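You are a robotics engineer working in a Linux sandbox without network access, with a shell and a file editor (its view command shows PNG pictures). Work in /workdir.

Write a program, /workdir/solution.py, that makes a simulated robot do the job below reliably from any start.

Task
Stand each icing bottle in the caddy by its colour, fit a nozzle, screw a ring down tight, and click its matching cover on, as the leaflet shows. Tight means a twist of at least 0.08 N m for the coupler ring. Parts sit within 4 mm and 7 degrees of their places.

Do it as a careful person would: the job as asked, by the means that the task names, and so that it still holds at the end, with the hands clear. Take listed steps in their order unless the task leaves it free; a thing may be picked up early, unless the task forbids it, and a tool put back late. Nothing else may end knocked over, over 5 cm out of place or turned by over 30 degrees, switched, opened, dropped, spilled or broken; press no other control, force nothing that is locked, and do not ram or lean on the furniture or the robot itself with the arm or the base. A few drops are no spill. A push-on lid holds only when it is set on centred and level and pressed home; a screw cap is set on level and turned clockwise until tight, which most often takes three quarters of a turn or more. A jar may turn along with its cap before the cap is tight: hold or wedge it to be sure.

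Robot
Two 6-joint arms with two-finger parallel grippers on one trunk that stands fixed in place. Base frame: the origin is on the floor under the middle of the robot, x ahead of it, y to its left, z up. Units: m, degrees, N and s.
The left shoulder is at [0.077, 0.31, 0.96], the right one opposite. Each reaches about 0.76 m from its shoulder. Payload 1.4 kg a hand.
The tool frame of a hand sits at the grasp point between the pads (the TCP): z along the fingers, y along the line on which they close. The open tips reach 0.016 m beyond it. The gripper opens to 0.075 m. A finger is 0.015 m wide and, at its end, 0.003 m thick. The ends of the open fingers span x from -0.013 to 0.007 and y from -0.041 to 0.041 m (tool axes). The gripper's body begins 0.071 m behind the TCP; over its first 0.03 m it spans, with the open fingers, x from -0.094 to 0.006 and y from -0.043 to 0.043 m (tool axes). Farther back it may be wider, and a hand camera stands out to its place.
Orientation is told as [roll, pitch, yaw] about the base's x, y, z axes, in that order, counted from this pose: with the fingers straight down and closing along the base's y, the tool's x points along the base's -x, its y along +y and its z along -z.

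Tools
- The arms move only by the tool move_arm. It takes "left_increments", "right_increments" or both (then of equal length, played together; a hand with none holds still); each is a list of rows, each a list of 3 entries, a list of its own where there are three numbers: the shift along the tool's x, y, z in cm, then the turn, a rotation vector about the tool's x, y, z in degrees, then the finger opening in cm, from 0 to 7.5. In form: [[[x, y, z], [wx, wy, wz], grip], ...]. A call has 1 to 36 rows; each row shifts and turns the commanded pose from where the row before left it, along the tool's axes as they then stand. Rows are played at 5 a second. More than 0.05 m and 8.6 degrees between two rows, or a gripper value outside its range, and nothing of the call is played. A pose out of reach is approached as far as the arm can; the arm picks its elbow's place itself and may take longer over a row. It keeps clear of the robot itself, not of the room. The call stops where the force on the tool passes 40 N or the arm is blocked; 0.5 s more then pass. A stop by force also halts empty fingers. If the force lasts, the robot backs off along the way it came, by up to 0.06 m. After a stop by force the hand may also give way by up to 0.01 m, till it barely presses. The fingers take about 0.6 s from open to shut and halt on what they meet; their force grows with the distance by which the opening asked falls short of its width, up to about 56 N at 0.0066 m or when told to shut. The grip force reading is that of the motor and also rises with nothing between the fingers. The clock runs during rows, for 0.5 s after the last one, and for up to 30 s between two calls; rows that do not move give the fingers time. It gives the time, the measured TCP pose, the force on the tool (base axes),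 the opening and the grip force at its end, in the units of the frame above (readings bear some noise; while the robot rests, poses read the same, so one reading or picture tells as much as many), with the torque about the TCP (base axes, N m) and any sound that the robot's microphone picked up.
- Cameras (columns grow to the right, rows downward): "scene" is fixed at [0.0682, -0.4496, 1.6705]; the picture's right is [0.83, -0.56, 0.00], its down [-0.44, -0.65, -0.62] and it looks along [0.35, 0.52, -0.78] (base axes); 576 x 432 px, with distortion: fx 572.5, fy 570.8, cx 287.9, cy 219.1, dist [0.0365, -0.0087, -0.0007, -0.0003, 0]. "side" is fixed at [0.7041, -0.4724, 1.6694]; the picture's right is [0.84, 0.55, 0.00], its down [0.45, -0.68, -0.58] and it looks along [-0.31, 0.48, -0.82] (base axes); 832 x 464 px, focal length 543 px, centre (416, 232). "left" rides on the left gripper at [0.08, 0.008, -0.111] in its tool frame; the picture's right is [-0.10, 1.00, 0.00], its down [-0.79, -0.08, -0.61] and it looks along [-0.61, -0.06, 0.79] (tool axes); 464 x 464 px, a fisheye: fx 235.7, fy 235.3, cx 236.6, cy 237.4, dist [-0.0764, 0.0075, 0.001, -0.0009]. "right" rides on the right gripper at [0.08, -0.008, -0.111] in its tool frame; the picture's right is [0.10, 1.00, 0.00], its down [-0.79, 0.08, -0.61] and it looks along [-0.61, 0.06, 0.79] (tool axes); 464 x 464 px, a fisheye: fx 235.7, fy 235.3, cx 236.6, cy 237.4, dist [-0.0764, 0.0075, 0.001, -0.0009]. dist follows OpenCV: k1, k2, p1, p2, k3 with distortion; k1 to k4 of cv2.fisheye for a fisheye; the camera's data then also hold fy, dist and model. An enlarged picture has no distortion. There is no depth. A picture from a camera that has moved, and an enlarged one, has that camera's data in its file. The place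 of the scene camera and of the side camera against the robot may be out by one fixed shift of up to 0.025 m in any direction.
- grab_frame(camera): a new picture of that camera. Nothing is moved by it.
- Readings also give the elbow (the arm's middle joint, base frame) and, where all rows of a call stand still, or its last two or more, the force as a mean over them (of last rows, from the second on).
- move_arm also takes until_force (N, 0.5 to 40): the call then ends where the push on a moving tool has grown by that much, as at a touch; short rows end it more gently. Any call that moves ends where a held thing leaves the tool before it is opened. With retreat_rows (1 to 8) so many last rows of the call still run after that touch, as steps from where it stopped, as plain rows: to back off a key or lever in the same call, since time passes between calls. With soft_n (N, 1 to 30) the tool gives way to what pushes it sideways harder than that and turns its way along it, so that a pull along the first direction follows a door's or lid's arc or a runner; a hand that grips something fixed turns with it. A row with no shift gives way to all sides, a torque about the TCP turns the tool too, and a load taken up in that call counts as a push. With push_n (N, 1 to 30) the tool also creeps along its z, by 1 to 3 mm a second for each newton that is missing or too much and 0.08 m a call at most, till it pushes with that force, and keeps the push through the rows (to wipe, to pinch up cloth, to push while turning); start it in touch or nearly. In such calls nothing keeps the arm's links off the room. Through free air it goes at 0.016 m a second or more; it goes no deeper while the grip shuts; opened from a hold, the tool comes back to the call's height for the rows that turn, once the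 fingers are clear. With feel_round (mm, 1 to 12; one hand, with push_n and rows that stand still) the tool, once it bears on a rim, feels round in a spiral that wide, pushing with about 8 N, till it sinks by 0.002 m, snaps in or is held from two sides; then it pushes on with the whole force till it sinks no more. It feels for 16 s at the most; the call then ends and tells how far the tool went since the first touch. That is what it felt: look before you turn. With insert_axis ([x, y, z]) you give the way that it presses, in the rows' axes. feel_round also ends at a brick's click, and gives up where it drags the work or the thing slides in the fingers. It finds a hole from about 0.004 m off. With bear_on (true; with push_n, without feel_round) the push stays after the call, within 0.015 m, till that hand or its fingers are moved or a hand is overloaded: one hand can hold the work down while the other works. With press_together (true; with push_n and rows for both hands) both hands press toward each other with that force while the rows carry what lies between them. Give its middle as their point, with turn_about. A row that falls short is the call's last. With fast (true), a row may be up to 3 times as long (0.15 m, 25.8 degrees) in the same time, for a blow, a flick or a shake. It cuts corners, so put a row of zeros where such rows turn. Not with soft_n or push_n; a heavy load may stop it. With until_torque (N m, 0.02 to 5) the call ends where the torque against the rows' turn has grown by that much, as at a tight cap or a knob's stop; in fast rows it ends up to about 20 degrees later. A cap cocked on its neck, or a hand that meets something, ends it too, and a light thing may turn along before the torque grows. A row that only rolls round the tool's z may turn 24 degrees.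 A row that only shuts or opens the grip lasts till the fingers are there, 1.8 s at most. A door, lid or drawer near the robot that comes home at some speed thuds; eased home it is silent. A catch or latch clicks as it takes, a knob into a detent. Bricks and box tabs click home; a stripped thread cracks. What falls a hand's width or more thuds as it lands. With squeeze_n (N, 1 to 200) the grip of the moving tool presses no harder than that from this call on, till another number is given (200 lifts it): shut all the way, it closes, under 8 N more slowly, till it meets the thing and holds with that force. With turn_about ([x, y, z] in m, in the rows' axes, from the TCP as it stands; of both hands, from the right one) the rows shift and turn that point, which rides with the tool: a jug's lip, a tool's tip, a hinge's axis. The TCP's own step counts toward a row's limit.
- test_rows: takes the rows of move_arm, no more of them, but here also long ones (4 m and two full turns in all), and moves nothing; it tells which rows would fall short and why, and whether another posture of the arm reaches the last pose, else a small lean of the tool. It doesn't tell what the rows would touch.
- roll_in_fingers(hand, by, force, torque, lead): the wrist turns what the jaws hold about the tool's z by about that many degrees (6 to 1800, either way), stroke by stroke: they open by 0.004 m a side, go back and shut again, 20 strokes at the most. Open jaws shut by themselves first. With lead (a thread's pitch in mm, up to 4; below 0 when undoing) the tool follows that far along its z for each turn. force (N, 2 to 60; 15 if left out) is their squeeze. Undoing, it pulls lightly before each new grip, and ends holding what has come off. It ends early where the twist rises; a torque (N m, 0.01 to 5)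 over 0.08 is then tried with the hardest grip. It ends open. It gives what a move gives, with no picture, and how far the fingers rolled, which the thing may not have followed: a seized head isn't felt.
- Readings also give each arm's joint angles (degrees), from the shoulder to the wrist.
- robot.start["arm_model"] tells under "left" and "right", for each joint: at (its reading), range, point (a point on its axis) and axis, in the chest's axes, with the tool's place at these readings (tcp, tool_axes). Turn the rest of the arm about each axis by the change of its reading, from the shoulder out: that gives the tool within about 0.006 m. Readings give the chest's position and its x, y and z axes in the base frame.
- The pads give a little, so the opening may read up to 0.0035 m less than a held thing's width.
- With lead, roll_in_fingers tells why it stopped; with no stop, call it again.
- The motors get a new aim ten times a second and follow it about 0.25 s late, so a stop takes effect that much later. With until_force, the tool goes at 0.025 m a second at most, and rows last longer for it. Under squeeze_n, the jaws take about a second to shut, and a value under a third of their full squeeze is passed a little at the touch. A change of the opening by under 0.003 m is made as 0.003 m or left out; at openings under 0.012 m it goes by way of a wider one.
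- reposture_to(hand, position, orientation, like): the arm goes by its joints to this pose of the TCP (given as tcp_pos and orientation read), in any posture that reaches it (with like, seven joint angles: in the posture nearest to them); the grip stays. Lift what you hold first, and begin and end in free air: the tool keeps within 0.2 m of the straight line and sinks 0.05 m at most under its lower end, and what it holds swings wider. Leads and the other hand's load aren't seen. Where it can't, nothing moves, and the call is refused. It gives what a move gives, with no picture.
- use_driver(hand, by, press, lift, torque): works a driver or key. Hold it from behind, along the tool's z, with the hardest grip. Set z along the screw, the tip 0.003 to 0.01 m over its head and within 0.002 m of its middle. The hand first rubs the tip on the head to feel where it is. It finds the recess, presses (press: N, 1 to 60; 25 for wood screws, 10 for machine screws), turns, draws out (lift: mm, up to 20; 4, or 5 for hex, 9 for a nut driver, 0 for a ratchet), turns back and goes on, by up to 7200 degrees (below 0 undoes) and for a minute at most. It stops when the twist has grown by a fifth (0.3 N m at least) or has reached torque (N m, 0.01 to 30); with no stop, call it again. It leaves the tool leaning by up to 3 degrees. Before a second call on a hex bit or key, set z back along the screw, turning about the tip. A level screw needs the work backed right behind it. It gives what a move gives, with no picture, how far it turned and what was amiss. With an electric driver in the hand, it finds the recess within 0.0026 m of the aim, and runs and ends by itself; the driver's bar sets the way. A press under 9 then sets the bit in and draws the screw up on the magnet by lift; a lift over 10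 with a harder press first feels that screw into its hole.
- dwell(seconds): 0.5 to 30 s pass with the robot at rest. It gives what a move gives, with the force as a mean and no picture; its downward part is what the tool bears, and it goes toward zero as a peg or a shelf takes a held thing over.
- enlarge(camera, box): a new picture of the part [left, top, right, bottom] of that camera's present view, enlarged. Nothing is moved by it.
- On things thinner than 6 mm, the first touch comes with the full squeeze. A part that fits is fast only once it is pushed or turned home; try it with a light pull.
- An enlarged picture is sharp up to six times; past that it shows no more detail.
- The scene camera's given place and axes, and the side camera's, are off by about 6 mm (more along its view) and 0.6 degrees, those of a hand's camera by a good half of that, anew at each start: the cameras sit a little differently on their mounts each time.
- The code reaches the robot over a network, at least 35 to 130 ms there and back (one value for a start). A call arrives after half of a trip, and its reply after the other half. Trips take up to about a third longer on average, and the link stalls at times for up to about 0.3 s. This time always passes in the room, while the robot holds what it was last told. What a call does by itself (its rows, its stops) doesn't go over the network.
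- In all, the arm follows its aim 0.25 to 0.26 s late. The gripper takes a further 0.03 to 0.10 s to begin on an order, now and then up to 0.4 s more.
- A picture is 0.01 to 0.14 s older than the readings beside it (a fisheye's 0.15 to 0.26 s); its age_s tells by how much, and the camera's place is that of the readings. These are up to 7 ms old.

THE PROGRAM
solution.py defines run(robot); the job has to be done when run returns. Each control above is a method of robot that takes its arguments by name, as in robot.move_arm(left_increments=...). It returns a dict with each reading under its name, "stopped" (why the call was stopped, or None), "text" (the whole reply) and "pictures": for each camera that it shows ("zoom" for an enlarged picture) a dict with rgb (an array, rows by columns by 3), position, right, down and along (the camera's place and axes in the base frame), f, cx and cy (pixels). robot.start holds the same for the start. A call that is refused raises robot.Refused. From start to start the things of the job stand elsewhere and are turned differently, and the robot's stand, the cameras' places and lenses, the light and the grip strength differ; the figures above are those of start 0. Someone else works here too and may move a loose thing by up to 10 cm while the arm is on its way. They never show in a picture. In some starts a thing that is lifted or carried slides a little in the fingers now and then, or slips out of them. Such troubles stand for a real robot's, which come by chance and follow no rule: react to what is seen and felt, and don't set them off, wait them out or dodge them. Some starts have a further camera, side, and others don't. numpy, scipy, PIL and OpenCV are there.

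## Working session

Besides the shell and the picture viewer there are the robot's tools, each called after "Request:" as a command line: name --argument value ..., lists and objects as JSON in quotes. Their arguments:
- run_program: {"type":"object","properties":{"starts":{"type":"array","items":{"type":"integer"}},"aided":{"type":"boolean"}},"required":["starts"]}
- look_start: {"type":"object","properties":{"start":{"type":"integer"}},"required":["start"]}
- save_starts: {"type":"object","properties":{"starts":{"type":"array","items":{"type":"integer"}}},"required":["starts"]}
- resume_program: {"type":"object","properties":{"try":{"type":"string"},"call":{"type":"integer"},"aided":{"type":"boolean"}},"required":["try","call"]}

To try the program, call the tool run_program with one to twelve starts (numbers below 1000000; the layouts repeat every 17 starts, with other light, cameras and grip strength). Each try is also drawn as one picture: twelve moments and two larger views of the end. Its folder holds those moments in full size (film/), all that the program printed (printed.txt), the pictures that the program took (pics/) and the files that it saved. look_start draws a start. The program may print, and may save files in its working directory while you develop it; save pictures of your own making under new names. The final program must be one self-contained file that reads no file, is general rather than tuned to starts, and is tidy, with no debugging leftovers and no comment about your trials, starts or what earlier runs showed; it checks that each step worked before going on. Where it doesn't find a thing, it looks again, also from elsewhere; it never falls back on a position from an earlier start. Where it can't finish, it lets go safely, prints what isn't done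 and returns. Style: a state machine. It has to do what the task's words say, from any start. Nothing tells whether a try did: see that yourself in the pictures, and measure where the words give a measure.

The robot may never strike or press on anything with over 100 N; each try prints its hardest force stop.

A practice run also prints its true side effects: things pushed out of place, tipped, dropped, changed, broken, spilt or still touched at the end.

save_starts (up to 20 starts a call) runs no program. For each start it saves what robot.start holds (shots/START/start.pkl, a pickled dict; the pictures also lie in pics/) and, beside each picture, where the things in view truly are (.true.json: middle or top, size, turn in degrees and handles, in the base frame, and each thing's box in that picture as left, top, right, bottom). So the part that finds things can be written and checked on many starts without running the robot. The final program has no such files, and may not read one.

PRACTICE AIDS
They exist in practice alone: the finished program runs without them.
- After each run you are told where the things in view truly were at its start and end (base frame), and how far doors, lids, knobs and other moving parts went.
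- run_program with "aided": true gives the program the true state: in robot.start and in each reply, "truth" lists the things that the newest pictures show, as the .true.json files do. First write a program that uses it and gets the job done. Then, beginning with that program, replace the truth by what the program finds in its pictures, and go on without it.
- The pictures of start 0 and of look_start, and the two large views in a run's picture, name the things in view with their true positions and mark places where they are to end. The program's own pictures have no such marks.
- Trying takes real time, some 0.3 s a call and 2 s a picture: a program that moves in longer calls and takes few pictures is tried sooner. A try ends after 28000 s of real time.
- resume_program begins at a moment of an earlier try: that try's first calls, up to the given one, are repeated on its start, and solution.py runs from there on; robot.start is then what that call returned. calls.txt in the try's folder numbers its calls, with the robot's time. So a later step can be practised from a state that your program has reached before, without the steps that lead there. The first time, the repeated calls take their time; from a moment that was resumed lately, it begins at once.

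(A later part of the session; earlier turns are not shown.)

```bash
cd /workdir && cat src/g_job.py
```

```text
# ---------------------------------------------------------------- the job

class Job:
    """The state machine. Each state is a method that does one step, checks it and returns the next state."""

    OUTLOOKS = (("left", [0.30, 0.33, 0.95], 0, 22), ("left", [0.38, 0.18, 0.96], -10, 30),
                ("right", [0.33, -0.20, 0.95], 15, 24))
    PITCH, THREAD = 2.5 * MM, 900 * DEG
    RING_DOWN = 74 * MM
    AMPLE_MARGIN = 3.5 * DEG
    COLOURS = range(4)
    AIMS = np.array([0, 0, 0, -2, 2]) * MM      # outwards from the place, at each try
    MOST_TRIES, MOST_TROUBLES, MOST_SEARCHES = 12, 60, 3

    def __init__(self, robot):
        self.world = World(robot)
        self.arm = self.spotter = self.part = self.grasp = self.spot = self.step = None
        self.parked, self.tries, self.searches, self.turned = set(), Counter(), Counter(), Counter()
        self.troubles, self.failures, self.hint = 0, 0, None

    def run(self):
        state = self.survey
        while state:
            try:
                state = state()
            except Trouble as trouble:
                print(f"{state.__name__}: {trouble}")
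                self.troubles += 1
                self.tries[self.step] += 1
                state = self.recover if self.troubles < self.MOST_TROUBLES else self.finish

    # ---- what stands where

    def seated(self, shape, colour):
        """The part of that shape that sits on the stack of that colour, or None."""
        if shape is BOTTLE:
            return next((t for t in self.world.parts if t.holder is self.world.caddy and t.colour == colour), None)
        bottle = self.seated(BOTTLE, colour)
        return next((t for t in self.world.parts if bottle and t.holder is bottle and t.shape is shape), None)

    def done(self, shape, colour):
        part = self.seated(shape, colour)
        return part is not None and (part.fast or shape in (BOTTLE, NOZZLE))

    def open_steps(self):
        """The steps of the leaflet's earliest stage that are still to be done and can be."""
        colours = self.COLOURS
        for shape in PARTS:
            steps = [(shape, c) for c in colours if not self.done(shape, c) and self.tries[shape, c] < self.MOST_TRIES]
            if steps:
                return steps
            colours = [c for c in colours if self.done(shape, c)]
        return []

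    def seat_of(self, shape, colour):
        """What carries the part of that step, and the part's place on it."""
        if shape is BOTTLE:
            return self.world.caddy, Pose([CADDY.HOLES[colour], 0, CADDY.FLOOR])
        return self.seated(BOTTLE, colour), Pose(UP * PARTS[shape].seat)

    def seat_site(self, shape, colour):
        carrier, place = self.seat_of(shape, colour)
        if not carrier.known:
            raise Trouble("the caddy is not where it was")
        return Site(shape, carrier.pose @ place, PARTS[shape].entry + 12 * MM, 30 if shape is COVER else 0)

    def destination(self):
        return self.spot or self.seat_site(*self.step)

    @staticmethod
    def site_of(part):
        if not part.known:
            raise Trouble(f"the {part} is not where it was")
        return Site(part.shape, part.pose, push=24 if part.holder else 0)

    # ---- moving and looking

    def travel(self, arm, goal):
        """Takes one arm over the goal at travelling height, with the other one out of its way."""
        self.park(self.world.other(arm))
        self.parked.discard(arm)
        self.arm, self.spotter = arm, None
        arm.go(*Planner(self.world).route(arm, goal), rest=1)

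    def park(self, arm):
        if arm not in self.parked:
            goal = hand_at([0.25, 0.46 * arm.sign, 0.96], attitude(0, 8 * DEG))
            arm.go(*Planner(self.world).route(arm, goal))
            self.parked.add(arm)

    def watch(self, point):
        """Sets the idle hand where its camera sees the point from the side, past its own fingers."""
        arm = self.world.other(self.arm)
        pinch = np.array([0.25, arm.sign * np.clip(arm.sign * point[1] + 0.36, 0.2, 0.46), 0.94])
        yaw = heading(point - pinch + [0.09, 0, 0]) + arm.sign * 40 * DEG
        self.parked.discard(arm)
        arm.grip = 0.015
        arm.go(*Planner(self.world).route(arm, hand_at(pinch, attitude(yaw, 10 * DEG))), rest=1)
        self.spotter = arm

    def overlook(self, point):
        """Puts the nearer hand's camera where it sees that point well."""
        arm = min(self.world.arms, key=lambda arm: arm.range(point) + (0 if arm is self.arm else 0.08))
        reach, yaw = np.clip(arm.range(point) - 0.09, 0.19, 0.46), arm.bearing(point)
        pinch = np.r_[(arm.chain.base + reach * flat(yaw))[:2], TRAVEL_Z + 0.01]
        pinch[0], arm.grip = max(pinch[0], 0.2), 0.075
        self.travel(arm, hand_at(pinch, attitude(yaw, np.interp(reach, [0.19, 0.3, 0.46], [5, 22, 30]) * DEG)))
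        return arm

    def look(self, point, radius, *needed):
        """Enlarged pictures round the point, which have to show the needed things. Returns all that they show."""
        views = [self.world.see_all(arm, arm.photograph(point, radius)) for arm in (self.arm, self.spotter) if arm]
        seen = {thing for view in views for thing in view if view[thing] == SEEN and views[0].get(thing) != MISSING}
        for thing in needed:
            if thing not in seen:
                raise Trouble(f"the {thing} is not seen where it should be")
        return seen

    def glide(self, pose_at, start, end, step=4 * MM, true_to=None):
        """Moves through pose_at(gap) in small steps. Returns the gap that is left if something is in the way."""
        arm = self.arm
        for gap in np.linspace(start, end, int(np.ceil((start - end) / step - 0.01)) + 1)[1:]:
            if not arm.go(pose_at(gap), step=0.006):
                return (arm.pose.p - pose_at(0).p) @ unit(pose_at(1).p - pose_at(0).p)
        for _ in range(3 if true_to else 0):
            miss = arm.pose.apply(PINCH) - pose_at(end).apply(PINCH)
            if np.linalg.norm(miss * [1, 1, 0.4]) < true_to or not arm.go(pose_at(end)):
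                break
        return None

    def sink(self, pose_at, gap):
        """Lowers the hand through pose_at(gap) till it is down or held up. Returns the gap that is left."""
        arm = self.arm
        while True:
            gap -= 3 * MM
            arm.follow(arm.readings_for([pose_at(gap)]), step=0.006)
            left = (arm.pose.apply(PINCH) - pose_at(0).apply(PINCH))[2]
            if left < 1.4 * MM:
                return left
            if arm.blocked or left - gap > 6.5 * MM:
                arm.follow(arm.readings_for([pose_at(left)]), step=0.008)
                return left

    def holds(self, part):
        return -3.8 * MM < self.arm.opening - PARTS[part.shape].width < 1.0 * MM

    def check_hold(self):
        if not self.holds(self.part):
            raise Trouble(f"the {self.part} is not between the fingers")

    # ---- states: finding things and choosing the next step

    def survey(self):
        world = self.world
        for side, pinch, yaw, tilt in self.OUTLOOKS:
            arm = getattr(world, side)
            arm.grip = 0.075
            self.travel(arm, hand_at(pinch, attitude(yaw * DEG, tilt * DEG)))
            picture = arm.photograph()
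            world.take_in(arm, picture)
        self.hint = world.small_parts_hint(arm, picture)
        return self.choose

    def likely_place(self, thing):
        """Where to begin looking: where the thing was last, or among its like."""
        if thing.last_place is not None:
            return thing.last_place
        small = thing.shape in (NOZZLE, RING, COVER)
        alike = [t.pose.p for t in self.world.known() if (t.shape in (NOZZLE, RING, COVER)) == small]
        if alike:
            return np.mean(alike, 0)
        return self.hint if small and self.hint is not None else WORK_AREA.mean(0) * [1, 0]

    def sought(self):
        return [thing for thing in self.world.unfound() if self.searches[thing] < self.MOST_SEARCHES]

    def search(self):
        """Looks the table over, patch by patch, outwards from where the thing is likely to be."""
        world, thing = self.world, self.sought()[0]
        self.searches[thing] += 1
        centre = np.r_[self.likely_place(thing)[:2], TRAY_Z]
        shifts = mesh(np.arange(-4, 5), np.arange(-8, 9), [0]) * 0.14 @ rot(self.searches[thing] * 0.5 * UP)
        patches = [centre + shift for shift in sorted(shifts, key=np.linalg.norm)]
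        patches = [np.r_[max(patch[0], 0.27), patch[1:]] for patch in patches if in_work_area(patch)]
        for patch in filter(world.near_table, patches):
            arm = self.overlook(patch)
            world.take_in(arm, arm.photograph())
            if thing.shape in (NOZZLE, RING, COVER):
                world.take_in(arm, arm.photograph(patch, 0.125))
            if thing.anchor is not None:
                self.searches[thing] = 0
                break
        return self.choose

    def choose(self):
        self.step = self.part = self.spot = None
        if self.sought():
            return self.search
        steps = self.open_steps()
        if not steps or not self.world.caddy.known:
            return self.finish
        for self.step in steps:
            self.part = self.seated(*self.step)
            if self.part:
                return self.screw
        right = self.world.right
        targets = {step: self.seat_site(*step) for step in steps}
        sources = {t: self.site_of(t) for t in self.world.known() if t.shape is steps[0][0] and not t.holder}
        pairs = [(step, part) for step in steps for part in sources if part.colour in (None, step[1])]
        pairs.sort(key=lambda pair: (self.tries[pair[0]], -right.range(targets[pair[0]].foot.p),
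                                     -right.range(pair[1].pose.p)))
        for planner in (Planner(self.world, self.AMPLE_MARGIN), Planner(self.world)):
            for way in (planner.direct, planner.relay):
                for self.step, self.part in pairs:
                    self.grasp, self.spot = way(sources[self.part], targets[self.step])
                    if self.grasp:
                        return self.fetch
        self.step, self.part = steps[0], None
        raise Trouble(f"there is no way to bring a {steps[0][0].name} to its place")

    # ---- states: bringing a part

    def reach_for(self):
        """Brings the open fingers round the part, looking three times on the way."""
        part, grasp, world = self.part, self.grasp, self.world
        arm, shape, planned = grasp.arm, part.shape, part.pose.p
        arm.grip = PARTS[shape].opening
        self.travel(arm, self.site_of(part).standoff(grasp.hold, grasp.yaw))
        whole = shape is BOTTLE or part.holder
        world.take_in(arm, arm.photograph() if whole else arm.photograph(part.middle, 0.075))
        site = self.site_of(part)
        if np.linalg.norm(site.foot.p - planned) > 0.02 or not Planner(world).rate_yaw(arm, site, grasp.hold, grasp.yaw):
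            raise Trouble(f"things have moved round the {part}")
        if shape is not BOTTLE:
            self.watch(part.middle)
        if not arm.go(site.standoff(grasp.hold, grasp.yaw), step=0.02, rest=1):
            raise Trouble(f"something is in the way over the {part}")

        def pose_at(gap):
            return self.site_of(part).tool(grasp.hold, grasp.yaw) @ Pose([0, 0, -gap])

        radius, gap = min(shape.span + 0.02, 0.06), np.linalg.norm(arm.pose.p - pose_at(0).p)
        if part not in self.look(part.middle, radius) and not part.holder:
            part.lose()
            raise Trouble(f"the {part} is not where it was")
        left = self.glide(pose_at, gap, 5 * MM, step=9 * MM)
        if left is None:
            self.look(part.middle, radius, part)
            left = self.glide(pose_at, 5 * MM, 0, step=3 * MM, true_to=1.1 * MM)
        if left is not None:
            raise Trouble(f"the fingers are held up at the {part}")

    def fetch(self):
        self.reach_for()
        arm, part = self.arm, self.part
        arm.set_grip(0, squeeze_n=PARTS[part.shape].squeeze)
        self.check_hold()
        part.grip(arm, self.world.IN_HAND)
        self.failures, self.world.link.heard = 0, ""
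        arm.go(arm.pose.shifted(UP * 0.022), step=0.008, rest=1)
        self.check_hold()
        self.look(part.middle, min(part.shape.span + 0.012, 0.06), part)
        return self.carry

    def carry(self):
        arm, part, site = self.arm, self.part, self.destination()
        self.grasp = Planner(self.world).grasp(arm, site, part.own)
        if self.grasp is None:
            self.spot = Planner(self.world).resting_place(arm, part)
            if self.spot is None:
                raise Trouble(f"the {part} cannot be set down as it is held")
            return self.carry
        self.travel(arm, site.tool(part.own, self.grasp.yaw).shifted(site.rise * UP))
        self.check_hold()
        self.world.take_in(arm, arm.photograph())
        moved = np.linalg.norm(self.destination().foot.p - site.foot.p) > 0.015
        if moved or not Planner(self.world).rate_yaw(arm, self.destination(), part.own, self.grasp.yaw):
            raise Trouble(f"things have moved where the {part} is to go")
        if self.spot:
            return self.set_down
        self.watch(site.foot.p)
        return self.lower

    def lower(self):
        """Lines the held part up with its place by sight and lowers it till it rests there."""
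        arm, part, entry = self.arm, self.part, PARTS[self.part.shape].entry
        aim = self.AIMS[self.tries[self.step] % len(self.AIMS)] * flat(self.grasp.yaw)

        def pose_at(gap):
            return self.destination().tool(part.own, self.grasp.yaw).shifted(aim + gap * UP)

        def line_up(gap, *needed):
            for _ in range(3):
                self.check_hold()
                low, high = self.destination().foot.p - UP * 0.02, part.pose.apply(UP * min(part.shape.height, 0.06))
                self.look((low + high) / 2, np.linalg.norm(high - low) / 2 + 0.022, part, *needed)
                miss = arm.pose.apply(PINCH) - pose_at(gap).apply(PINCH)
                if np.linalg.norm(miss[:2]) < 3 * MM or not arm.go(pose_at(gap), step=0.006):
                    break

        gap, left = entry + 14 * MM, None
        if not arm.go(pose_at(gap + 4 * MM), pose_at(gap), step=0.015, rest=1):
            raise Trouble(f"something is in the way under the {part}")
        line_up(gap, self.seat_of(*self.step)[0])
        for stop in [entry + 5 * MM] + [12 * MM] * int(entry > 30 * MM):
            left = self.glide(pose_at, gap, stop, step=3.5 * MM) if left is None else left
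            if left is None:
                line_up(stop)
                gap = stop - 3 * MM
                left = self.glide(pose_at, stop, gap, true_to=1.0 * MM)
        left = self.sink(pose_at, gap) if left is None else left
        if left > 3.5 * MM:
            raise Trouble(f"the {part} is held up {left / MM:.0f} mm over its place")
        return self.press if part.shape is COVER else self.release

    def set_down(self):
        """Lowers the held part onto the free spot till it rests there, to be taken anew."""
        part = self.part

        def pose_at(gap):
            return self.spot.tool(part.own, self.grasp.yaw).shifted(gap * UP)

        if self.arm.go(pose_at(28 * MM), pose_at(24 * MM), step=0.015, rest=1):
            self.look(part.middle, part.shape.span + 0.025)
            self.sink(pose_at, 24 * MM)
        return self.release

    def release(self):
        arm, part, site = self.arm, self.part, self.destination()
        hold = part.own
        arm.set_grip(PARTS[part.shape].opening)
        if self.spot:
            part.put(site.foot, sigmas(2.5, 0.5, 0.5, 0))
        else:
            carrier, place = self.seat_of(*self.step)
            self.world.caddy.loosen(sigmas(0.7, 0, 0, 0.3))
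            carrier.loosen(sigmas(0.7, 0, 0.2, 0))
            part.put(place, sigmas(1.3, 1.5, 2.5, 0), carrier)
        arm.go(arm.pose @ Pose([0, 0, -0.006]), site.standoff(hold, self.grasp.yaw), step=0.012, rest=1)
        return self.inspect

    def inspect(self):
        """Checks that the part stands at its place."""
        part = self.part
        centre = part.middle if self.spot else part.pose.p + UP * (0.035 if part.shape is BOTTLE else -0.004)
        radius = 0.062 if part.shape is BOTTLE else 0.045
        if part not in self.look(centre, radius):
            self.overlook(centre)
            self.watch(centre)
            if part not in self.look(centre, radius) and not part.fast:
                part.lose()
                raise Trouble(f"the {part} is not seen where it was set down")
        if not self.spot:
            carrier, place = self.seat_of(*self.step)
            miss = part.own.p - place.p
            askew = np.linalg.norm(miss[:2]) > 3.2 * MM or abs(miss[2]) > 3 * MM or part.own.axis[2] < np.cos(5.5 * DEG)
            if askew and not part.fast:
                part.put(part.pose, sigmas(1.5, 1.5, 2, 0))
                raise Trouble(f"the {part} does not sit right")
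            part.put(Pose(np.r_[part.own.p[:2], place.p[2]]), sigmas(0.5, 0.3, 0.4, 0), carrier)
        return self.choose

    # ---- states: fastening

    def bear(self, rest, force, asked):
        """Presses down from that reading till the force is felt, without creeping sideways.

        Returns the force that had to be asked for, and the shift that keeps the hand in its place.
        """
        arm, shift = self.arm, np.zeros(3)
        for _ in range(3):
            arm.follow([arm.pressing(rest.shifted(shift), asked)], step=0.007, rest=1)
            short, creep = force - arm.value("force")[2], arm.creep(rest)
            if short < 2.0 and np.linalg.norm(creep) < 3 * MM:
                break
            asked, shift = asked + max(short, 0), shift - 0.7 * creep
        return asked, shift

    def press(self):
        """Pushes the held cover straight down, ever harder and with a grip to match, till it clicks."""
        arm, cover = self.arm, self.part
        aim = rest = arm.readings_for([self.destination().tool(cover.own, self.grasp.yaw)])[0]
        for asked in np.arange(4, 46, 3.0):
            force = arm.value("force")[2]
            if self.clicked() or force > 32.5:
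                break
            if force > 20:
                arm.set_grip(0, squeeze_n=force + 8)
            if arm.play([arm.pressing(aim, asked)], step=0.004, rest=1):
                break
            aim = aim.shifted(-0.7 * arm.creep(rest))
        arm.play([rest], step=0.006, rest=1)
        if not self.clicked():
            raise Trouble(f"the {cover} does not click")
        return self.release

    def clicked(self):
        """Whether the held part is a cover that has been heard to go home, which makes it fast."""
        self.part.fast = self.part.shape is COVER and not self.spot and "snap" in self.world.link.heard
        return self.part.fast

    def swing(self, start, end):
        """True tool poses that turn the hand about the ring from one yaw to another."""
        site, count = self.site_of(self.part), int(abs(end - start) / (7.6 * DEG)) + 1
        return [site.tool(self.grasp.hold, yaw) for yaw in np.linspace(start, end, count + 1)[1:]]

    def twist(self, angle, force, asked, **options):
        """One stroke: grips the ring, bears down, turns it clockwise and lets go.

        Returns how far the hand turned, whether the torque stopped it, and the push that had to be asked for.
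        """
        arm, ring = self.arm, self.part
        arm.set_grip(0, squeeze_n=200 if force > 15 else 28)
        self.check_hold()
        start, centre = arm.pose, ring.middle
        sink = min(self.PITCH / (2 * np.pi), max(ring.own.p[2] - self.RING_DOWN, 0) / angle) * UP

        def readings_at(turns):
            return arm.readings_for([start.turned(-turn * UP, centre).shifted(-turn * sink) for turn in turns])

        path = readings_at(np.linspace(0, angle, int(angle / (7 * DEG)) + 2))
        asked, shift = self.bear(path[0], force, asked)
        flexed = path[0].twist_to(arm.read)
        stop = arm.play([arm.pressing(read.shifted(shift), asked) for read in path[1:]], **options)
        if stop and "torque" not in stop:
            raise Trouble(f"the {arm.side} arm stopped: {stop}")
        turned = -rotvec(arm.pose.R @ start.R.T)[2]
        rest = readings_at([turned])[0] if stop else path[-1]
        if stop:
            # The stop makes the flexed hand's reading the command, so the arm springs outwards with the bottle.
            arm.command = rest.nudged(flexed)
            arm.play([rest], step=0.009, rest=1)
            arm.command = arm.read
        arm.play([rest], step=0.009)
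        arm.set_grip(PARTS[RING].width + 11 * MM)
        ring.anchor = ring.anchor.shifted(-turned * sink)
        ring.loosen(sigmas(0.05, 0.3, 0.1, 0))
        ring.holder.loosen(sigmas(0.6, 0, 0.1, 0))
        self.world.caddy.loosen(sigmas(0.5, 0, 0, 0.15))
        return turned, stop is not None, asked

    def screw(self):
        """Runs the ring down its thread, then turns it till it resists, bearing down so that the bottle stays."""
        ring = self.part
        self.grasp, first, last = Planner(self.world, self.AMPLE_MARGIN).stroke(self.site_of(ring))
        if self.grasp is None or first - last < 14 * DEG:
            raise Trouble("no hand can turn the ring")
        self.reach_for()
        arm, yaw, asked, stops, strokes = self.arm, self.grasp.yaw, {}, 0, 0
        while stops < 3:
            if self.turned[ring] > 2.2 * self.THREAD:
                self.turned[ring] = self.THREAD
                raise Trouble("the ring does not come tight")
            arm.go(*self.swing(yaw, first))
            if strokes % 2:
                self.look(ring.pose.p, 0.04)
            self.glide(lambda gap: self.site_of(ring).tool(self.grasp.hold, first), 0, 0, true_to=1.0 * MM)
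            force, options = 12, {}
            if self.turned[ring] > self.THREAD - 70 * DEG:
                force = 20 + 3 * int(np.clip((self.turned[ring] - self.THREAD) / (150 * DEG), 0, 2))
                options = {"until_torque": 0.12 if stops < 2 else 0.26}
            angle = first - last if stops < 2 else min(first - last, 45 * DEG)
            turned, stopped, asked[force] = self.twist(angle, force, asked.get(force, force), **options)
            stops = stops + 1 if stopped or stops == 2 else 0
            self.turned[ring] += turned
            yaw, strokes = first - turned, strokes + 1
        arm.go(*self.swing(yaw, self.grasp.yaw))
        arm.grip = PARTS[RING].opening
        arm.go(self.site_of(ring).standoff(self.grasp.hold, self.grasp.yaw), step=0.012, rest=1)
        ring.loosen(sigmas(0.3, 1.5, 2, 0))
        self.look(ring.pose.p, 0.045, ring)
        if ring.own.p[2] > self.RING_DOWN + 2 * MM or ring.own.axis[2] < np.cos(5.5 * DEG):
            raise Trouble("the ring resists before it is down")
        ring.fast = True
        return self.choose

    # ---- states: trouble and the end

    def recover(self):
        """Gets the hand out of whatever went wrong, with the part if it still has it."""
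        arm, part = self.arm, self.part
        arm.play([arm.read], step=0.008)
        if part and part.holder is arm:
            if self.holds(part):
                if self.clicked():
                    return self.release
                part.loosen(self.world.KNOCK)
                self.failures += 1
                if self.failures >= 2:
                    self.spot = Planner(self.world).resting_place(arm, part)
                if self.failures < self.MOST_TRIES:
                    return self.carry
            part.lose()
        elif part and part.known and not part.holder:
            part.loosen(sigmas(2, 0.5, 0.5, 0))
        if arm.grip < 0.01 and arm.opening > 3 * MM:
            arm.set_grip(min(arm.opening + 15 * MM, 0.075))
        if arm.pose.p[2] < TRAVEL_Z - 0.02:
            arm.play([arm.read @ Pose([0, 0, -0.03])], step=0.012, rest=1)
        return self.choose

    def finish(self):
        for arm in sorted(self.world.arms, key=lambda arm: arm is not self.arm):
            try:
                self.park(arm)
            except Trouble as trouble:
                print(f"finish: {trouble}")
        undone = [f"{shape.name} of the {COLOUR_NAMES[c]} stack" for shape in PARTS for c in range(4)
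                  if not self.done(shape, c)]
        print("Not done: " + ", ".join(undone) if undone else "All four bottles are fitted.")
        return None


def run(robot):
    Job(robot).run()
```

```bash
cd /workdir && cat src/e_world.py src/f_plan.py
```

```text
# ---------------------------------------------------------------- the things on the table

class Part:
    """How one kind of part is handled, in mm and N.

    seat: its foot's height on what carries it; entry: how far above that it first meets it; pinch: the height
    at which it is held; width: its width there; toe: the height that the fingertips stay above.
    """

    def __init__(self, seat, entry, pinch, width, toe, squeeze, colours):
        self.seat, self.entry, self.pinch, self.width, self.toe = np.array([seat, entry, pinch, width, toe]) * MM
        self.squeeze, self.colours = squeeze, colours
        self.opening = self.width + 15 * MM


PARTS = {BOTTLE: Part(seat=8, entry=20, pinch=50, width=38, toe=3.5, squeeze=15, colours=range(4)),
         NOZZLE: Part(seat=84, entry=10, pinch=7, width=17, toe=4.8, squeeze=22, colours=range(OTHER + 1)),
         RING: Part(seat=80, entry=36, pinch=8.5, width=29, toe=3.5, squeeze=15, colours=[PALE]),
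         COVER: Part(seat=105, entry=11, pinch=11.5, width=17, toe=3.5, squeeze=25, colours=range(4))}
SEEN, HIDDEN, MISSING = "seen", "hidden", "missing"


class World:
    """The things, kept up to date from the hand cameras."""

    CELL = 0.01
    IN_HAND = np.array([0.5 * MM, 0.3 * MM, 0.5 * MM, 0.8 * DEG, 1.2 * DEG, 0])
    SLIDE = np.array([0.8 * MM, 0.2 * MM, 3 * MM, 2 * DEG, 8 * DEG, 0])
    FAR_SLIDE = np.array([8 * MM, 0.2 * MM, 12 * MM, 2 * DEG, 10 * DEG, 0])
    KNOCK = np.array([2 * MM, 0.2 * MM, 2.5 * MM, 2 * DEG, 8 * DEG, 0])

    def __init__(self, robot):
        self.link, self.belief = Link(robot), Belief()
        self.arms = self.left, self.right = [Arm(self.link, self.belief, side) for side in ("left", "right")]
        self.caddy, self.leaflet = Thing(self.belief, CADDY), Thing(self.belief, LEAFLET)
        self.parts = [Thing(self.belief, shape, k if shape in (BOTTLE, COVER) else None)
                      for shape in PARTS for k in range(4)]
        self.things = [self.caddy, self.leaflet] + self.parts
        xs, ys = (np.arange(low, high, self.CELL) for low, high in WORK_AREA.T)
        self.cells = mesh(xs, ys, [TABLE_Z]).reshape(len(xs), len(ys), 3)
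        self.wood = np.zeros(self.cells.shape[:2], bool)
        self.placed = set()

    def other(self, arm):
        return self.right if arm is self.left else self.left

    def known(self):
        return [thing for thing in self.things if thing.known]

    def unfound(self):
        return [thing for thing in self.things if thing.anchor is None]

    def view(self, arm, picture, skip=None):
        blockers = [(Fingers(each.opening), each.pose) for each in self.arms]
        blockers += [(thing.shape, thing.pose) for thing in self.known() if thing is not skip]
        return View(picture, arm.camera, blockers)

    # ---- following known things

    @staticmethod
    def floor(view, shape, centre):
        """What even a perfect fit leaves in doubt."""
        sight, pixel = centre - view.camera.p, view.pixel_size(centre)
        floor = np.diag(np.repeat([0.04 * MM + 0.15 * pixel, 0.1 * DEG + 0.2 * pixel / shape.span], 3) ** 2)
        floor[:3, :3] += np.outer(sight, sight) * ((0.8 * MM + 0.4 * pixel) / shape.span) ** 2
        floor[3:5, 3:5] += np.eye(2) * (0.8 * DEG) ** 2
        return floor

    def upsets(self, view, thing):
        """Ways in which the thing may have been moved without going elsewhere: a doubt, and a pose to try."""
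        if thing.in_hand:
            return [(self.SLIDE, None), (self.FAR_SLIDE, sweep_slide(view, thing.shape, thing.pose, thing.holder.pose))]
        if thing.holder:
            return [(sigmas(2, 1.5, 3, 0), None)]
        return [(sigmas(6, 0.5, 0.2, 0 if thing.shape in PARTS else 3), None)]

    def see(self, arm, picture, thing, guess=None):
        """Fits the thing to the picture and learns from it. Tells if it is SEEN, HIDDEN or MISSING."""
        shape, pose, centre = thing.shape, thing.pose, thing.middle
        view = self.view(arm, picture, thing)
        if view.pixel_size(centre) > shape.finest:
            return HIDDEN
        H = thing.sensitivity(centre) - arm.camera_sensitivity(centre)
        floor = self.floor(view, shape, centre)
        spread = H @ self.belief.P @ H.T + floor
        fit = view.fit(shape, pose, spread, guess)
        if fit is None or fit.share < (0.1 if thing.in_hand else 0.2):
            return HIDDEN
        if fit.quality < 0.88 and fit.share > 0.35 and not guess:
            for doubt, start in self.upsets(view, thing):
                slack = H[:, thing.where] @ thing.root(doubt)
                loose = view.fit(shape, pose, spread + slack @ slack.T, start)
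                if loose and loose.quality > max(shape.least + 0.05, fit.quality + 0.12):
                    thing.loosen(doubt)
                    fit = loose
        borne_out = fit.quality / shape.least * self.colour_fits(view, thing, fit.pose)
        if borne_out < np.interp(fit.share, [0.2, 0.55], [1.1, 0.85]):
            return MISSING if fit.share > 0.55 and borne_out < 0.7 else HIDDEN
        self.belief.update(H, fit, floor)
        return SEEN

    @staticmethod
    def colour_fits(view, thing, pose):
        return thing.colour is None or view.colour_of(thing.shape, pose) not in set(range(4)) - {thing.colour}

    def see_fingers(self, arm, picture):
        view, fingers, tool = View(picture, arm.camera), Fingers(arm.opening), arm.pose
        H = arm.sensitivity(tool.p) - arm.camera_sensitivity(tool.p)
        floor = self.floor(view, fingers, tool.p)
        fit = view.fit(fingers, tool, H @ self.belief.P @ H.T + floor)
        if fit and fit.quality > 0.6:
            self.belief.update(H, fit, floor)

    def see_all(self, arm, picture):
        """Follows the caddy and the parts that the picture shows, and tells how each fared."""
        camera = arm.camera
        things = [thing for thing in self.known() if thing is not self.leaflet
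                  and picture.shows(picture.project(camera.local(thing.middle)), -60)]
        things.sort(key=lambda thing: (thing.holder is not arm, -thing.shape.span))
        return {thing: self.see(arm, picture, thing) for thing in things}

    # ---- finding things

    def take_in(self, arm, picture):
        """Learns all that the picture shows: known things, moved or new ones, and the bare table."""
        if picture.lens and not any(part.holder is arm for part in self.parts):
            self.see_fingers(arm, picture)
        if not self.oriented(arm, picture):
            return
        outcomes = self.see_all(arm, picture)
        for thing, outcome in outcomes.items():
            if outcome == MISSING and not thing.holder:
                thing.lose()
        if picture.lens:
            self.find_furniture(arm, picture)
        if self.caddy.known:
            for shape in (BOTTLE, RING, COVER, NOZZLE):
                self.find_parts(arm, picture, shape)
            view = self.view(arm, picture)
            near = np.linalg.norm(self.cells - view.camera.p, axis=-1) < 0.6
            self.wood |= near & (view.class_at(self.cells) == WOOD)

    def oriented(self, arm, picture):
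        """Whether the arm's camera is placed well enough to follow things; the caddy gives its first bearings."""
        if arm not in self.placed and picture.lens:
            view = View(picture, arm.camera, [(Fingers(arm.opening), arm.pose)])
            for fit in self.trial_fits(arm, view, CADDY, sweep_caddy(view), sigmas(4, 1, 0.5, 3))[:1]:
                if fit.quality > CADDY.least + 0.15:
                    if self.caddy.known:
                        self.caddy.loosen(sigmas(1, 0, 0, 0.2))
                        self.see(arm, picture, self.caddy, guess=fit.pose)
                    self.placed.add(arm)
        return arm in self.placed

    def trial_fits(self, arm, view, shape, poses, doubt):
        """Fits at these poses, the best first; the camera's own doubt counts too."""
        fits = []
        for pose in poses:
            centre = pose.apply(shape.middle)
            H = arm.camera_sensitivity(centre)
            fits.append(view.fit(shape, pose, H @ self.belief.P @ H.T + np.diag(doubt**2)))
        return sorted((fit for fit in fits if fit and fit.share > 0.5), key=lambda fit: -fit.quality)

    def adopt(self, arm, picture, thing, pose, doubt):
        """Takes the thing to be where the picture shows it, standing level at that pose's height."""
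        thing.put(pose, doubt)
        if self.see(arm, picture, thing, guess=pose) != SEEN:
            thing.anchor = None

    @staticmethod
    def grounded(view, shape, pose, height):
        """The level pose at that height which looks the same from the camera."""
        centre, eye = pose.apply(shape.middle), view.camera.p
        centre = eye + (centre - eye) * (height + shape.middle[2] - eye[2]) / (centre - eye)[2]
        return Pose(centre - shape.middle, rot(heading(pose.R[:, 0]) * UP))

    def find_furniture(self, arm, picture):
        for thing in (self.caddy, self.leaflet):
            if not thing.known and (thing is self.caddy or self.caddy.known):
                view, shape = self.view(arm, picture), thing.shape
                poses = sweep_caddy(view) if shape is CADDY else sweep_leaflet(view, self.caddy.pose)
                for fit in self.trial_fits(arm, view, shape, poses, sigmas(4, 1, 0.5, 3))[:1]:
                    if fit.quality > shape.least + 0.1:
                        pose = self.grounded(view, shape, fit.pose, TABLE_Z)
                        self.adopt(arm, picture, thing, pose, sigmas(25, 0.3, 0.1, 5))

    def find_parts(self, arm, picture, shape):
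        wanted = [thing for thing in self.unfound() if thing.shape is shape]
        if not wanted or (picture.lens and shape is not BOTTLE):
            return
        view = self.view(arm, picture)
        poses = sweep_part(view, shape, [Pose(UP * (TABLE_Z + TRAY_Z) / 2)], PARTS[shape].colours)
        for fit in self.trial_fits(arm, view, shape, poses, sigmas(2, 2, 0.5, 0)):
            colour = view.colour_of(shape, fit.pose)
            takers = [thing for thing in wanted if thing.anchor is None and thing.colour in (None, colour)]
            pose = self.grounded(view, shape, fit.pose, self.ground_under(view, shape, fit.pose))
            if takers and fit.quality > shape.least + 0.05 and self.room_for(shape, pose):
                self.adopt(arm, picture, takers[0], pose, sigmas(12, 1.0, 0.3, 0))

    @staticmethod
    def ground_under(view, shape, pose):
        """The height of the table or of the tray, by the colour round the part's foot."""
        around = Edges.circle(pose.p, shape.radius + 5 * MM, ANY, 4 * MM).points
        return TABLE_Z if (view.class_at(around) == WOOD).mean() > 0.35 else TRAY_Z

    def room_for(self, shape, pose):
        middle = pose.apply(shape.middle)[None]
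        return all(t.shape.distance(t.pose.local(middle))[0] > shape.radius - 4 * MM for t in self.known())

    def small_parts_hint(self, arm, picture):
        """Where a whole picture seems to show rings, or None."""
        view = self.view(arm, picture)
        poses = sweep_part(view, RING, [Pose(UP * TRAY_Z)], [PALE])
        fits = self.trial_fits(arm, view, RING, poses, sigmas(2, 2, 0.5, 0))
        feet = [fit.pose.p for fit in fits if fit.quality > RING.least]
        return np.median(feet[:4], 0) if feet else None

    def near_table(self, point):
        """Whether the table is known to reach near that point, or might for all that is known."""
        cells = self.cells[self.wood] if self.wood.any() else self.cells.reshape(-1, 3)
        return (np.linalg.norm(cells - point, axis=1) < 0.12).sum() > 15

    def free_spots(self):
        """Places on the bare table, away from its edges and from all things."""
        inland = cv2.distanceTransform(np.pad(self.wood, 1).astype(np.uint8), cv2.DIST_L2, 5)[1:-1, 1:-1]
        spots = self.cells[::2, ::2][inland[::2, ::2] * self.CELL > 0.045]
        for thing in self.known():
            if not thing.in_hand:
                spots = spots[thing.shape.distance(thing.pose.local(spots)) > 0.05]
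        return spots


# ---------------------------------------------------------------- choosing arms, grasps and routes

TRAVEL_Z = 0.912


def hand_points(opening):
    """Points over the hand in the tool frame, and the room that each needs."""
    half, balls = opening / MM / 2, []
    for z in np.arange(16, -57, -6):
        thick = np.interp(z, [-56, -30, -10, 0, 16], [26, 15.7, 7.5, 5.7, 3])
        back = min(-7, -8 - 0.92 * (12 - z))
        for x, y in ((6, 0), (6, thick), (back, 2), ((6 + back) / 2, 1 + thick / 2)):
            balls += [(x, half + y, z, 0), (x, -half - y, z, 0)]
    balls += [(x, y, z, 10) for x, y, z in mesh(np.linspace(-85, -3, 6), np.linspace(-34, 34, 5), [-76, -95])]
    balls += [(80, 0, -111, 24), (55, 0, -118, 16), (30, 0, -125, 16)]
    balls += [(-44, 0, -131, 45), (-83, 8, -166, 45), (-46, -9, -240, 45)]
    balls = np.array(balls) * MM
    return balls[:, :3], balls[:, 3] + 1.5 * MM + 0.035 * np.linalg.norm(balls[:, :3] - PINCH, axis=1)


def hold_for(shape, tilt):
    """The pose, in the tool frame, of an upright part that is held with the hand tilted."""
    height = max(PARTS[shape].pinch, PARTS[shape].toe + (4 * np.cos(tilt) + 6.5 * abs(np.sin(tilt))) * MM)
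    return hand_at(UP * height, attitude(0, tilt)).inverse()


class Site:
    """Where a part's foot is taken from or set down.

    rise: how far it goes straight up from there; push: the force that it takes there; lean: how far its top
    leans away from the hand when it is let go.
    """

    def __init__(self, shape, foot, rise=0.022, push=0, lean=0):
        self.shape, self.foot, self.rise, self.push, self.lean = shape, foot, rise, push, lean

    def tool(self, hold, yaw):
        ground = Pose(self.foot.p, turn_onto(UP, self.foot.axis) @ rot(yaw * UP))
        return ground @ self.shape.leaning(self.lean) @ squared(hold).inverse()

    def standoff(self, hold, yaw):
        """The hand drawn back along its fingers till they are clear of the part."""
        back = self.shape.height - PARTS[self.shape].pinch + 16 * MM
        return self.tool(hold, yaw) @ Pose([0, 0, -back])


class Grasp:
    def __init__(self, arm, hold, yaw, score):
        self.arm, self.hold, self.yaw, self.score = arm, hold, yaw, score
        self.tilt = np.arctan2(-hold.axis[0], -hold.axis[2])


class Planner:
    """Rates hand poses against the arms' reach and the things as they stand now."""

    TILTS = np.array([16, 8, 24, 0, 31, 37, 42, -9]) * DEG
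    SWINGS = np.array([0, 15, -15, 30, -30, 45, -45, 60, -60, 80, -80]) * DEG

    def __init__(self, world, least_margin=2 * DEG):
        self.world, self.least_margin, self.rated = world, least_margin, {}
        self.solids = [(thing.shape, thing.pose) for thing in world.known() if not thing.in_hand]

    def clearance(self, tool, hand, site=None):
        """The least spare room round the hand. Parts stacked at the site may be touched."""
        points, room = tool.apply(hand[0]), hand[1]
        least = (points[:, 2] - room - TRAY_Z - 5 * MM)[room > 3 * MM].min()
        for shape, pose in self.solids:
            local = pose.local(points)
            near = np.linalg.norm(local - shape.middle, axis=1) < shape.span + room + 0.015
            if shape in PARTS and site and np.linalg.norm((pose.p - site.foot.p)[:2]) < 0.012:
                continue
            near |= shape is LEAFLET
            if near.any():
                least = min(least, (shape.distance(local[near]) - room[near]).min())
        return least

    def rate(self, arm, site, poses, hand):
        """A score of up to 2 for these poses, or None if one of them won't do."""
        margin = room = 1.0
        for pose in poses:
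            margin = min(margin, arm.margin(pose, site.push if pose is poses[0] else 0))
            if margin < self.least_margin:
                return None
        for pose in poses + [poses[0].nudged(poses[0].twist_to(poses[-1]) / 2)]:
            room = min(room, self.clearance(pose, hand, site))
            if room < 0:
                return None
        return min(margin / (14 * DEG), 1) + min(room / (6 * MM), 1)

    def rate_yaw(self, arm, site, hold, yaw):
        tool = site.tool(hold, yaw)
        return self.rate(arm, site, [tool, tool.shifted(site.rise * UP), site.standoff(hold, yaw)],
                         hand_points(PARTS[site.shape].opening))

    def grasp(self, arm, site, hold):
        """The best way to have the part at the site with that hold, or None."""
        best = None
        if arm.range(site.foot.p) < 0.72:
            for swing in self.SWINGS:
                cost = 0.5 * abs(swing)
                if best and best.score > 2 - cost:
                    break
                yaw = arm.bearing(site.foot.p) + swing
                score = self.rate_yaw(arm, site, hold, yaw)
                if score is not None and (best is None or score - cost > best.score):
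                    best = Grasp(arm, hold, yaw, score - cost)
        return best

    def grasps(self, site):
        """The best grasp at the site for each arm and tilt that has one."""
        if site not in self.rated:
            found = {(arm, tilt): self.grasp(arm, site, hold_for(site.shape, tilt))
                     for arm in self.world.arms for tilt in self.TILTS}
            self.rated[site] = {key: grasp for key, grasp in found.items() if grasp}
        return self.rated[site]

    def direct(self, source, target):
        """The grasp at the source that also serves best at the target, or None; it needs no spot between."""
        options = []
        for (arm, tilt), there in self.grasps(target).items():
            here = self.grasps(source).get((arm, tilt))
            if here:
                score = min(here.score, there.score) + 0.1 * (here.score + there.score) - 0.7 * abs(tilt - 15 * DEG)
                options.append(Grasp(arm, here.hold, here.yaw, score))
        return max(options, key=lambda grasp: grasp.score, default=None), None

    def relay(self, source, target):
        """A grasp at the source, and a free spot from which the part can be taken anew for the target."""
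        firsts, seconds = (sorted(self.grasps(site).values(), key=lambda g: -g.score) for site in (source, target))
        spots = self.world.free_spots()
        options = []
        for first in firsts[:4]:
            for second in seconds[:4]:
                misfit = sum(self.range_misfit(grasp, spots) for grasp in (first, second))
                misfit += 0.1 * np.linalg.norm(spots - source.foot.p, axis=1)
                for spot in spots[np.argsort(misfit)[:12:3]]:
                    site = Site(source.shape, Pose(spot))
                    legs = [self.grasp(grasp.arm, site, grasp.hold) for grasp in (first, second)]
                    if all(legs):
                        options.append((min(grasp.score for grasp in legs + [first, second]), first, site))
                        break
            if options and max(option[0] for option in options) > 1.3:
                break
        return max(options, key=lambda option: option[0], default=(0, None, None))[1:]

    @staticmethod
    def range_misfit(grasp, spots):
        """How far the spots lie from the range that suits the grasp's tilt."""
        ranges = np.linalg.norm((spots - grasp.arm.chain.base)[:, :2], axis=1)
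        return np.maximum(np.abs(ranges - 0.33 - 0.22 * grasp.tilt) - 0.05, 0)

    def resting_place(self, arm, part):
        """A free spot at which the arm can stand the part that it holds, leaning as little as may be; or None."""
        spots, grasp = self.world.free_spots(), Grasp(arm, part.own, 0, 0)
        misfit = self.range_misfit(grasp, spots) + 0.1 * np.linalg.norm(spots - part.pose.p, axis=1)
        for lean in np.sign(grasp.tilt) * np.array([0, 7, 14, 21]) * DEG:
            for spot in spots[np.argsort(misfit)[:60:4]]:
                site = Site(part.shape, Pose(spot), lean=lean)
                if self.grasp(arm, site, part.own):
                    return site
        return None

    def stroke(self, site):
        """The grasp that turns a ring farthest at a time with the elbow well bent, and its first and last yaw."""
        step, options = 7.5 * DEG, []
        hand = hand_points(PARTS[RING].opening)
        for (arm, tilt), grasp in self.grasps(site).items():
            ends, least_bend = [], min(39 * DEG, arm.posture(site.tool(grasp.hold, grasp.yaw))[2] - 7 * DEG)
            for way in (step, -step):
                yaw = grasp.yaw
                while abs(yaw + way - grasp.yaw) < 62 * DEG:
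                    tool = site.tool(grasp.hold, yaw + way)
                    if not self.rate(arm, site, [tool], hand) or arm.posture(tool)[2] < least_bend:
                        break
                    yaw += way
                ends.append(yaw)
            score = min(ends[0] - ends[1], 100 * DEG) + 0.3 * grasp.score - 0.8 * abs(tilt - 10 * DEG)
            options.append((score, grasp, *ends))
        return max(options, key=lambda option: option[0], default=(0, None, 0, 0))[1:]

    # ---- routes

    @staticmethod
    def within_reach(arm, pose):
        """The pose, tilted about the pinch as little as it takes to be in reach; or None."""
        pinch = pose.apply(PINCH)
        outwards = np.cross(flat(arm.bearing(pinch)), UP)
        for tilt in (0, 5, -5, 10, -10, 16, -16, 22, -22, 30, -30, 38):
            tilted = pose.turned(tilt * DEG * outwards, pinch)
            if arm.margin(tilted) > 2.5 * DEG:
                return tilted
        return None

    @staticmethod
    def arc(arm, start, goal, pull):
        """Poses that swing the hand round the arm's post from start to goal, drawn in by pull on the way."""
        (a, b), base = (pose.apply(PINCH) for pose in (start, goal)), arm.chain.base
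        sweep = wrap(arm.bearing(b) - arm.bearing(a))
        twist = rotvec(rot(-sweep * UP) @ goal.R @ start.R.T)
        count = int(max(np.linalg.norm(b - a) / 0.06, np.linalg.norm(twist) / (16 * DEG))) + 1
        poses = []
        for share in np.arange(1, count + 1) / count:
            radius = arm.range(a) + share * (arm.range(b) - arm.range(a)) - pull * np.sin(np.pi * share)
            pinch = base * [1, 1, 0] + radius * flat(arm.bearing(a) + share * sweep)
            pinch[2] = a[2] + share * (b[2] - a[2])
            poses.append(hand_at(pinch, rot(share * sweep * UP) @ rot(share * twist) @ start.R))
        return poses

    def route(self, arm, goal):
        """Poses that lift the hand to travelling height and bring it over the goal."""
        hand = hand_points(arm.grip)
        for part in self.world.parts:
            if part.holder is arm:
                rims = [Edges.circle(UP * z, r, ANY, 0.01).points for r, z in part.shape.outline]
                skin = part.own.apply(np.vstack(rims))
                hand = np.vstack([hand[0], skin]), np.r_[hand[1], np.full(len(skin), 3 * MM)]
        for extra, pull in ((0, 0), (0, 0.06), (0.025, 0.03), (0.025, 0.12), (0.06, 0.08)):
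            start, end = (pose.shifted(UP * max(TRAVEL_Z + extra - pose.apply(PINCH)[2], 0))
                          for pose in (arm.pose, goal))
            climb = start.p - arm.pose.p
            lift = [arm.pose.shifted(share * climb) for share in (0.35, 0.7, 1.0) if climb[2] > 0.004]
            poses = [self.within_reach(arm, pose) for pose in lift + self.arc(arm, start, end, pull)]
            if all(poses) and all(self.clearance(pose, hand) > 0 for pose in poses[len(lift):]):
                return poses
        raise Trouble(f"there is no clear way for the {arm.side} arm")
```

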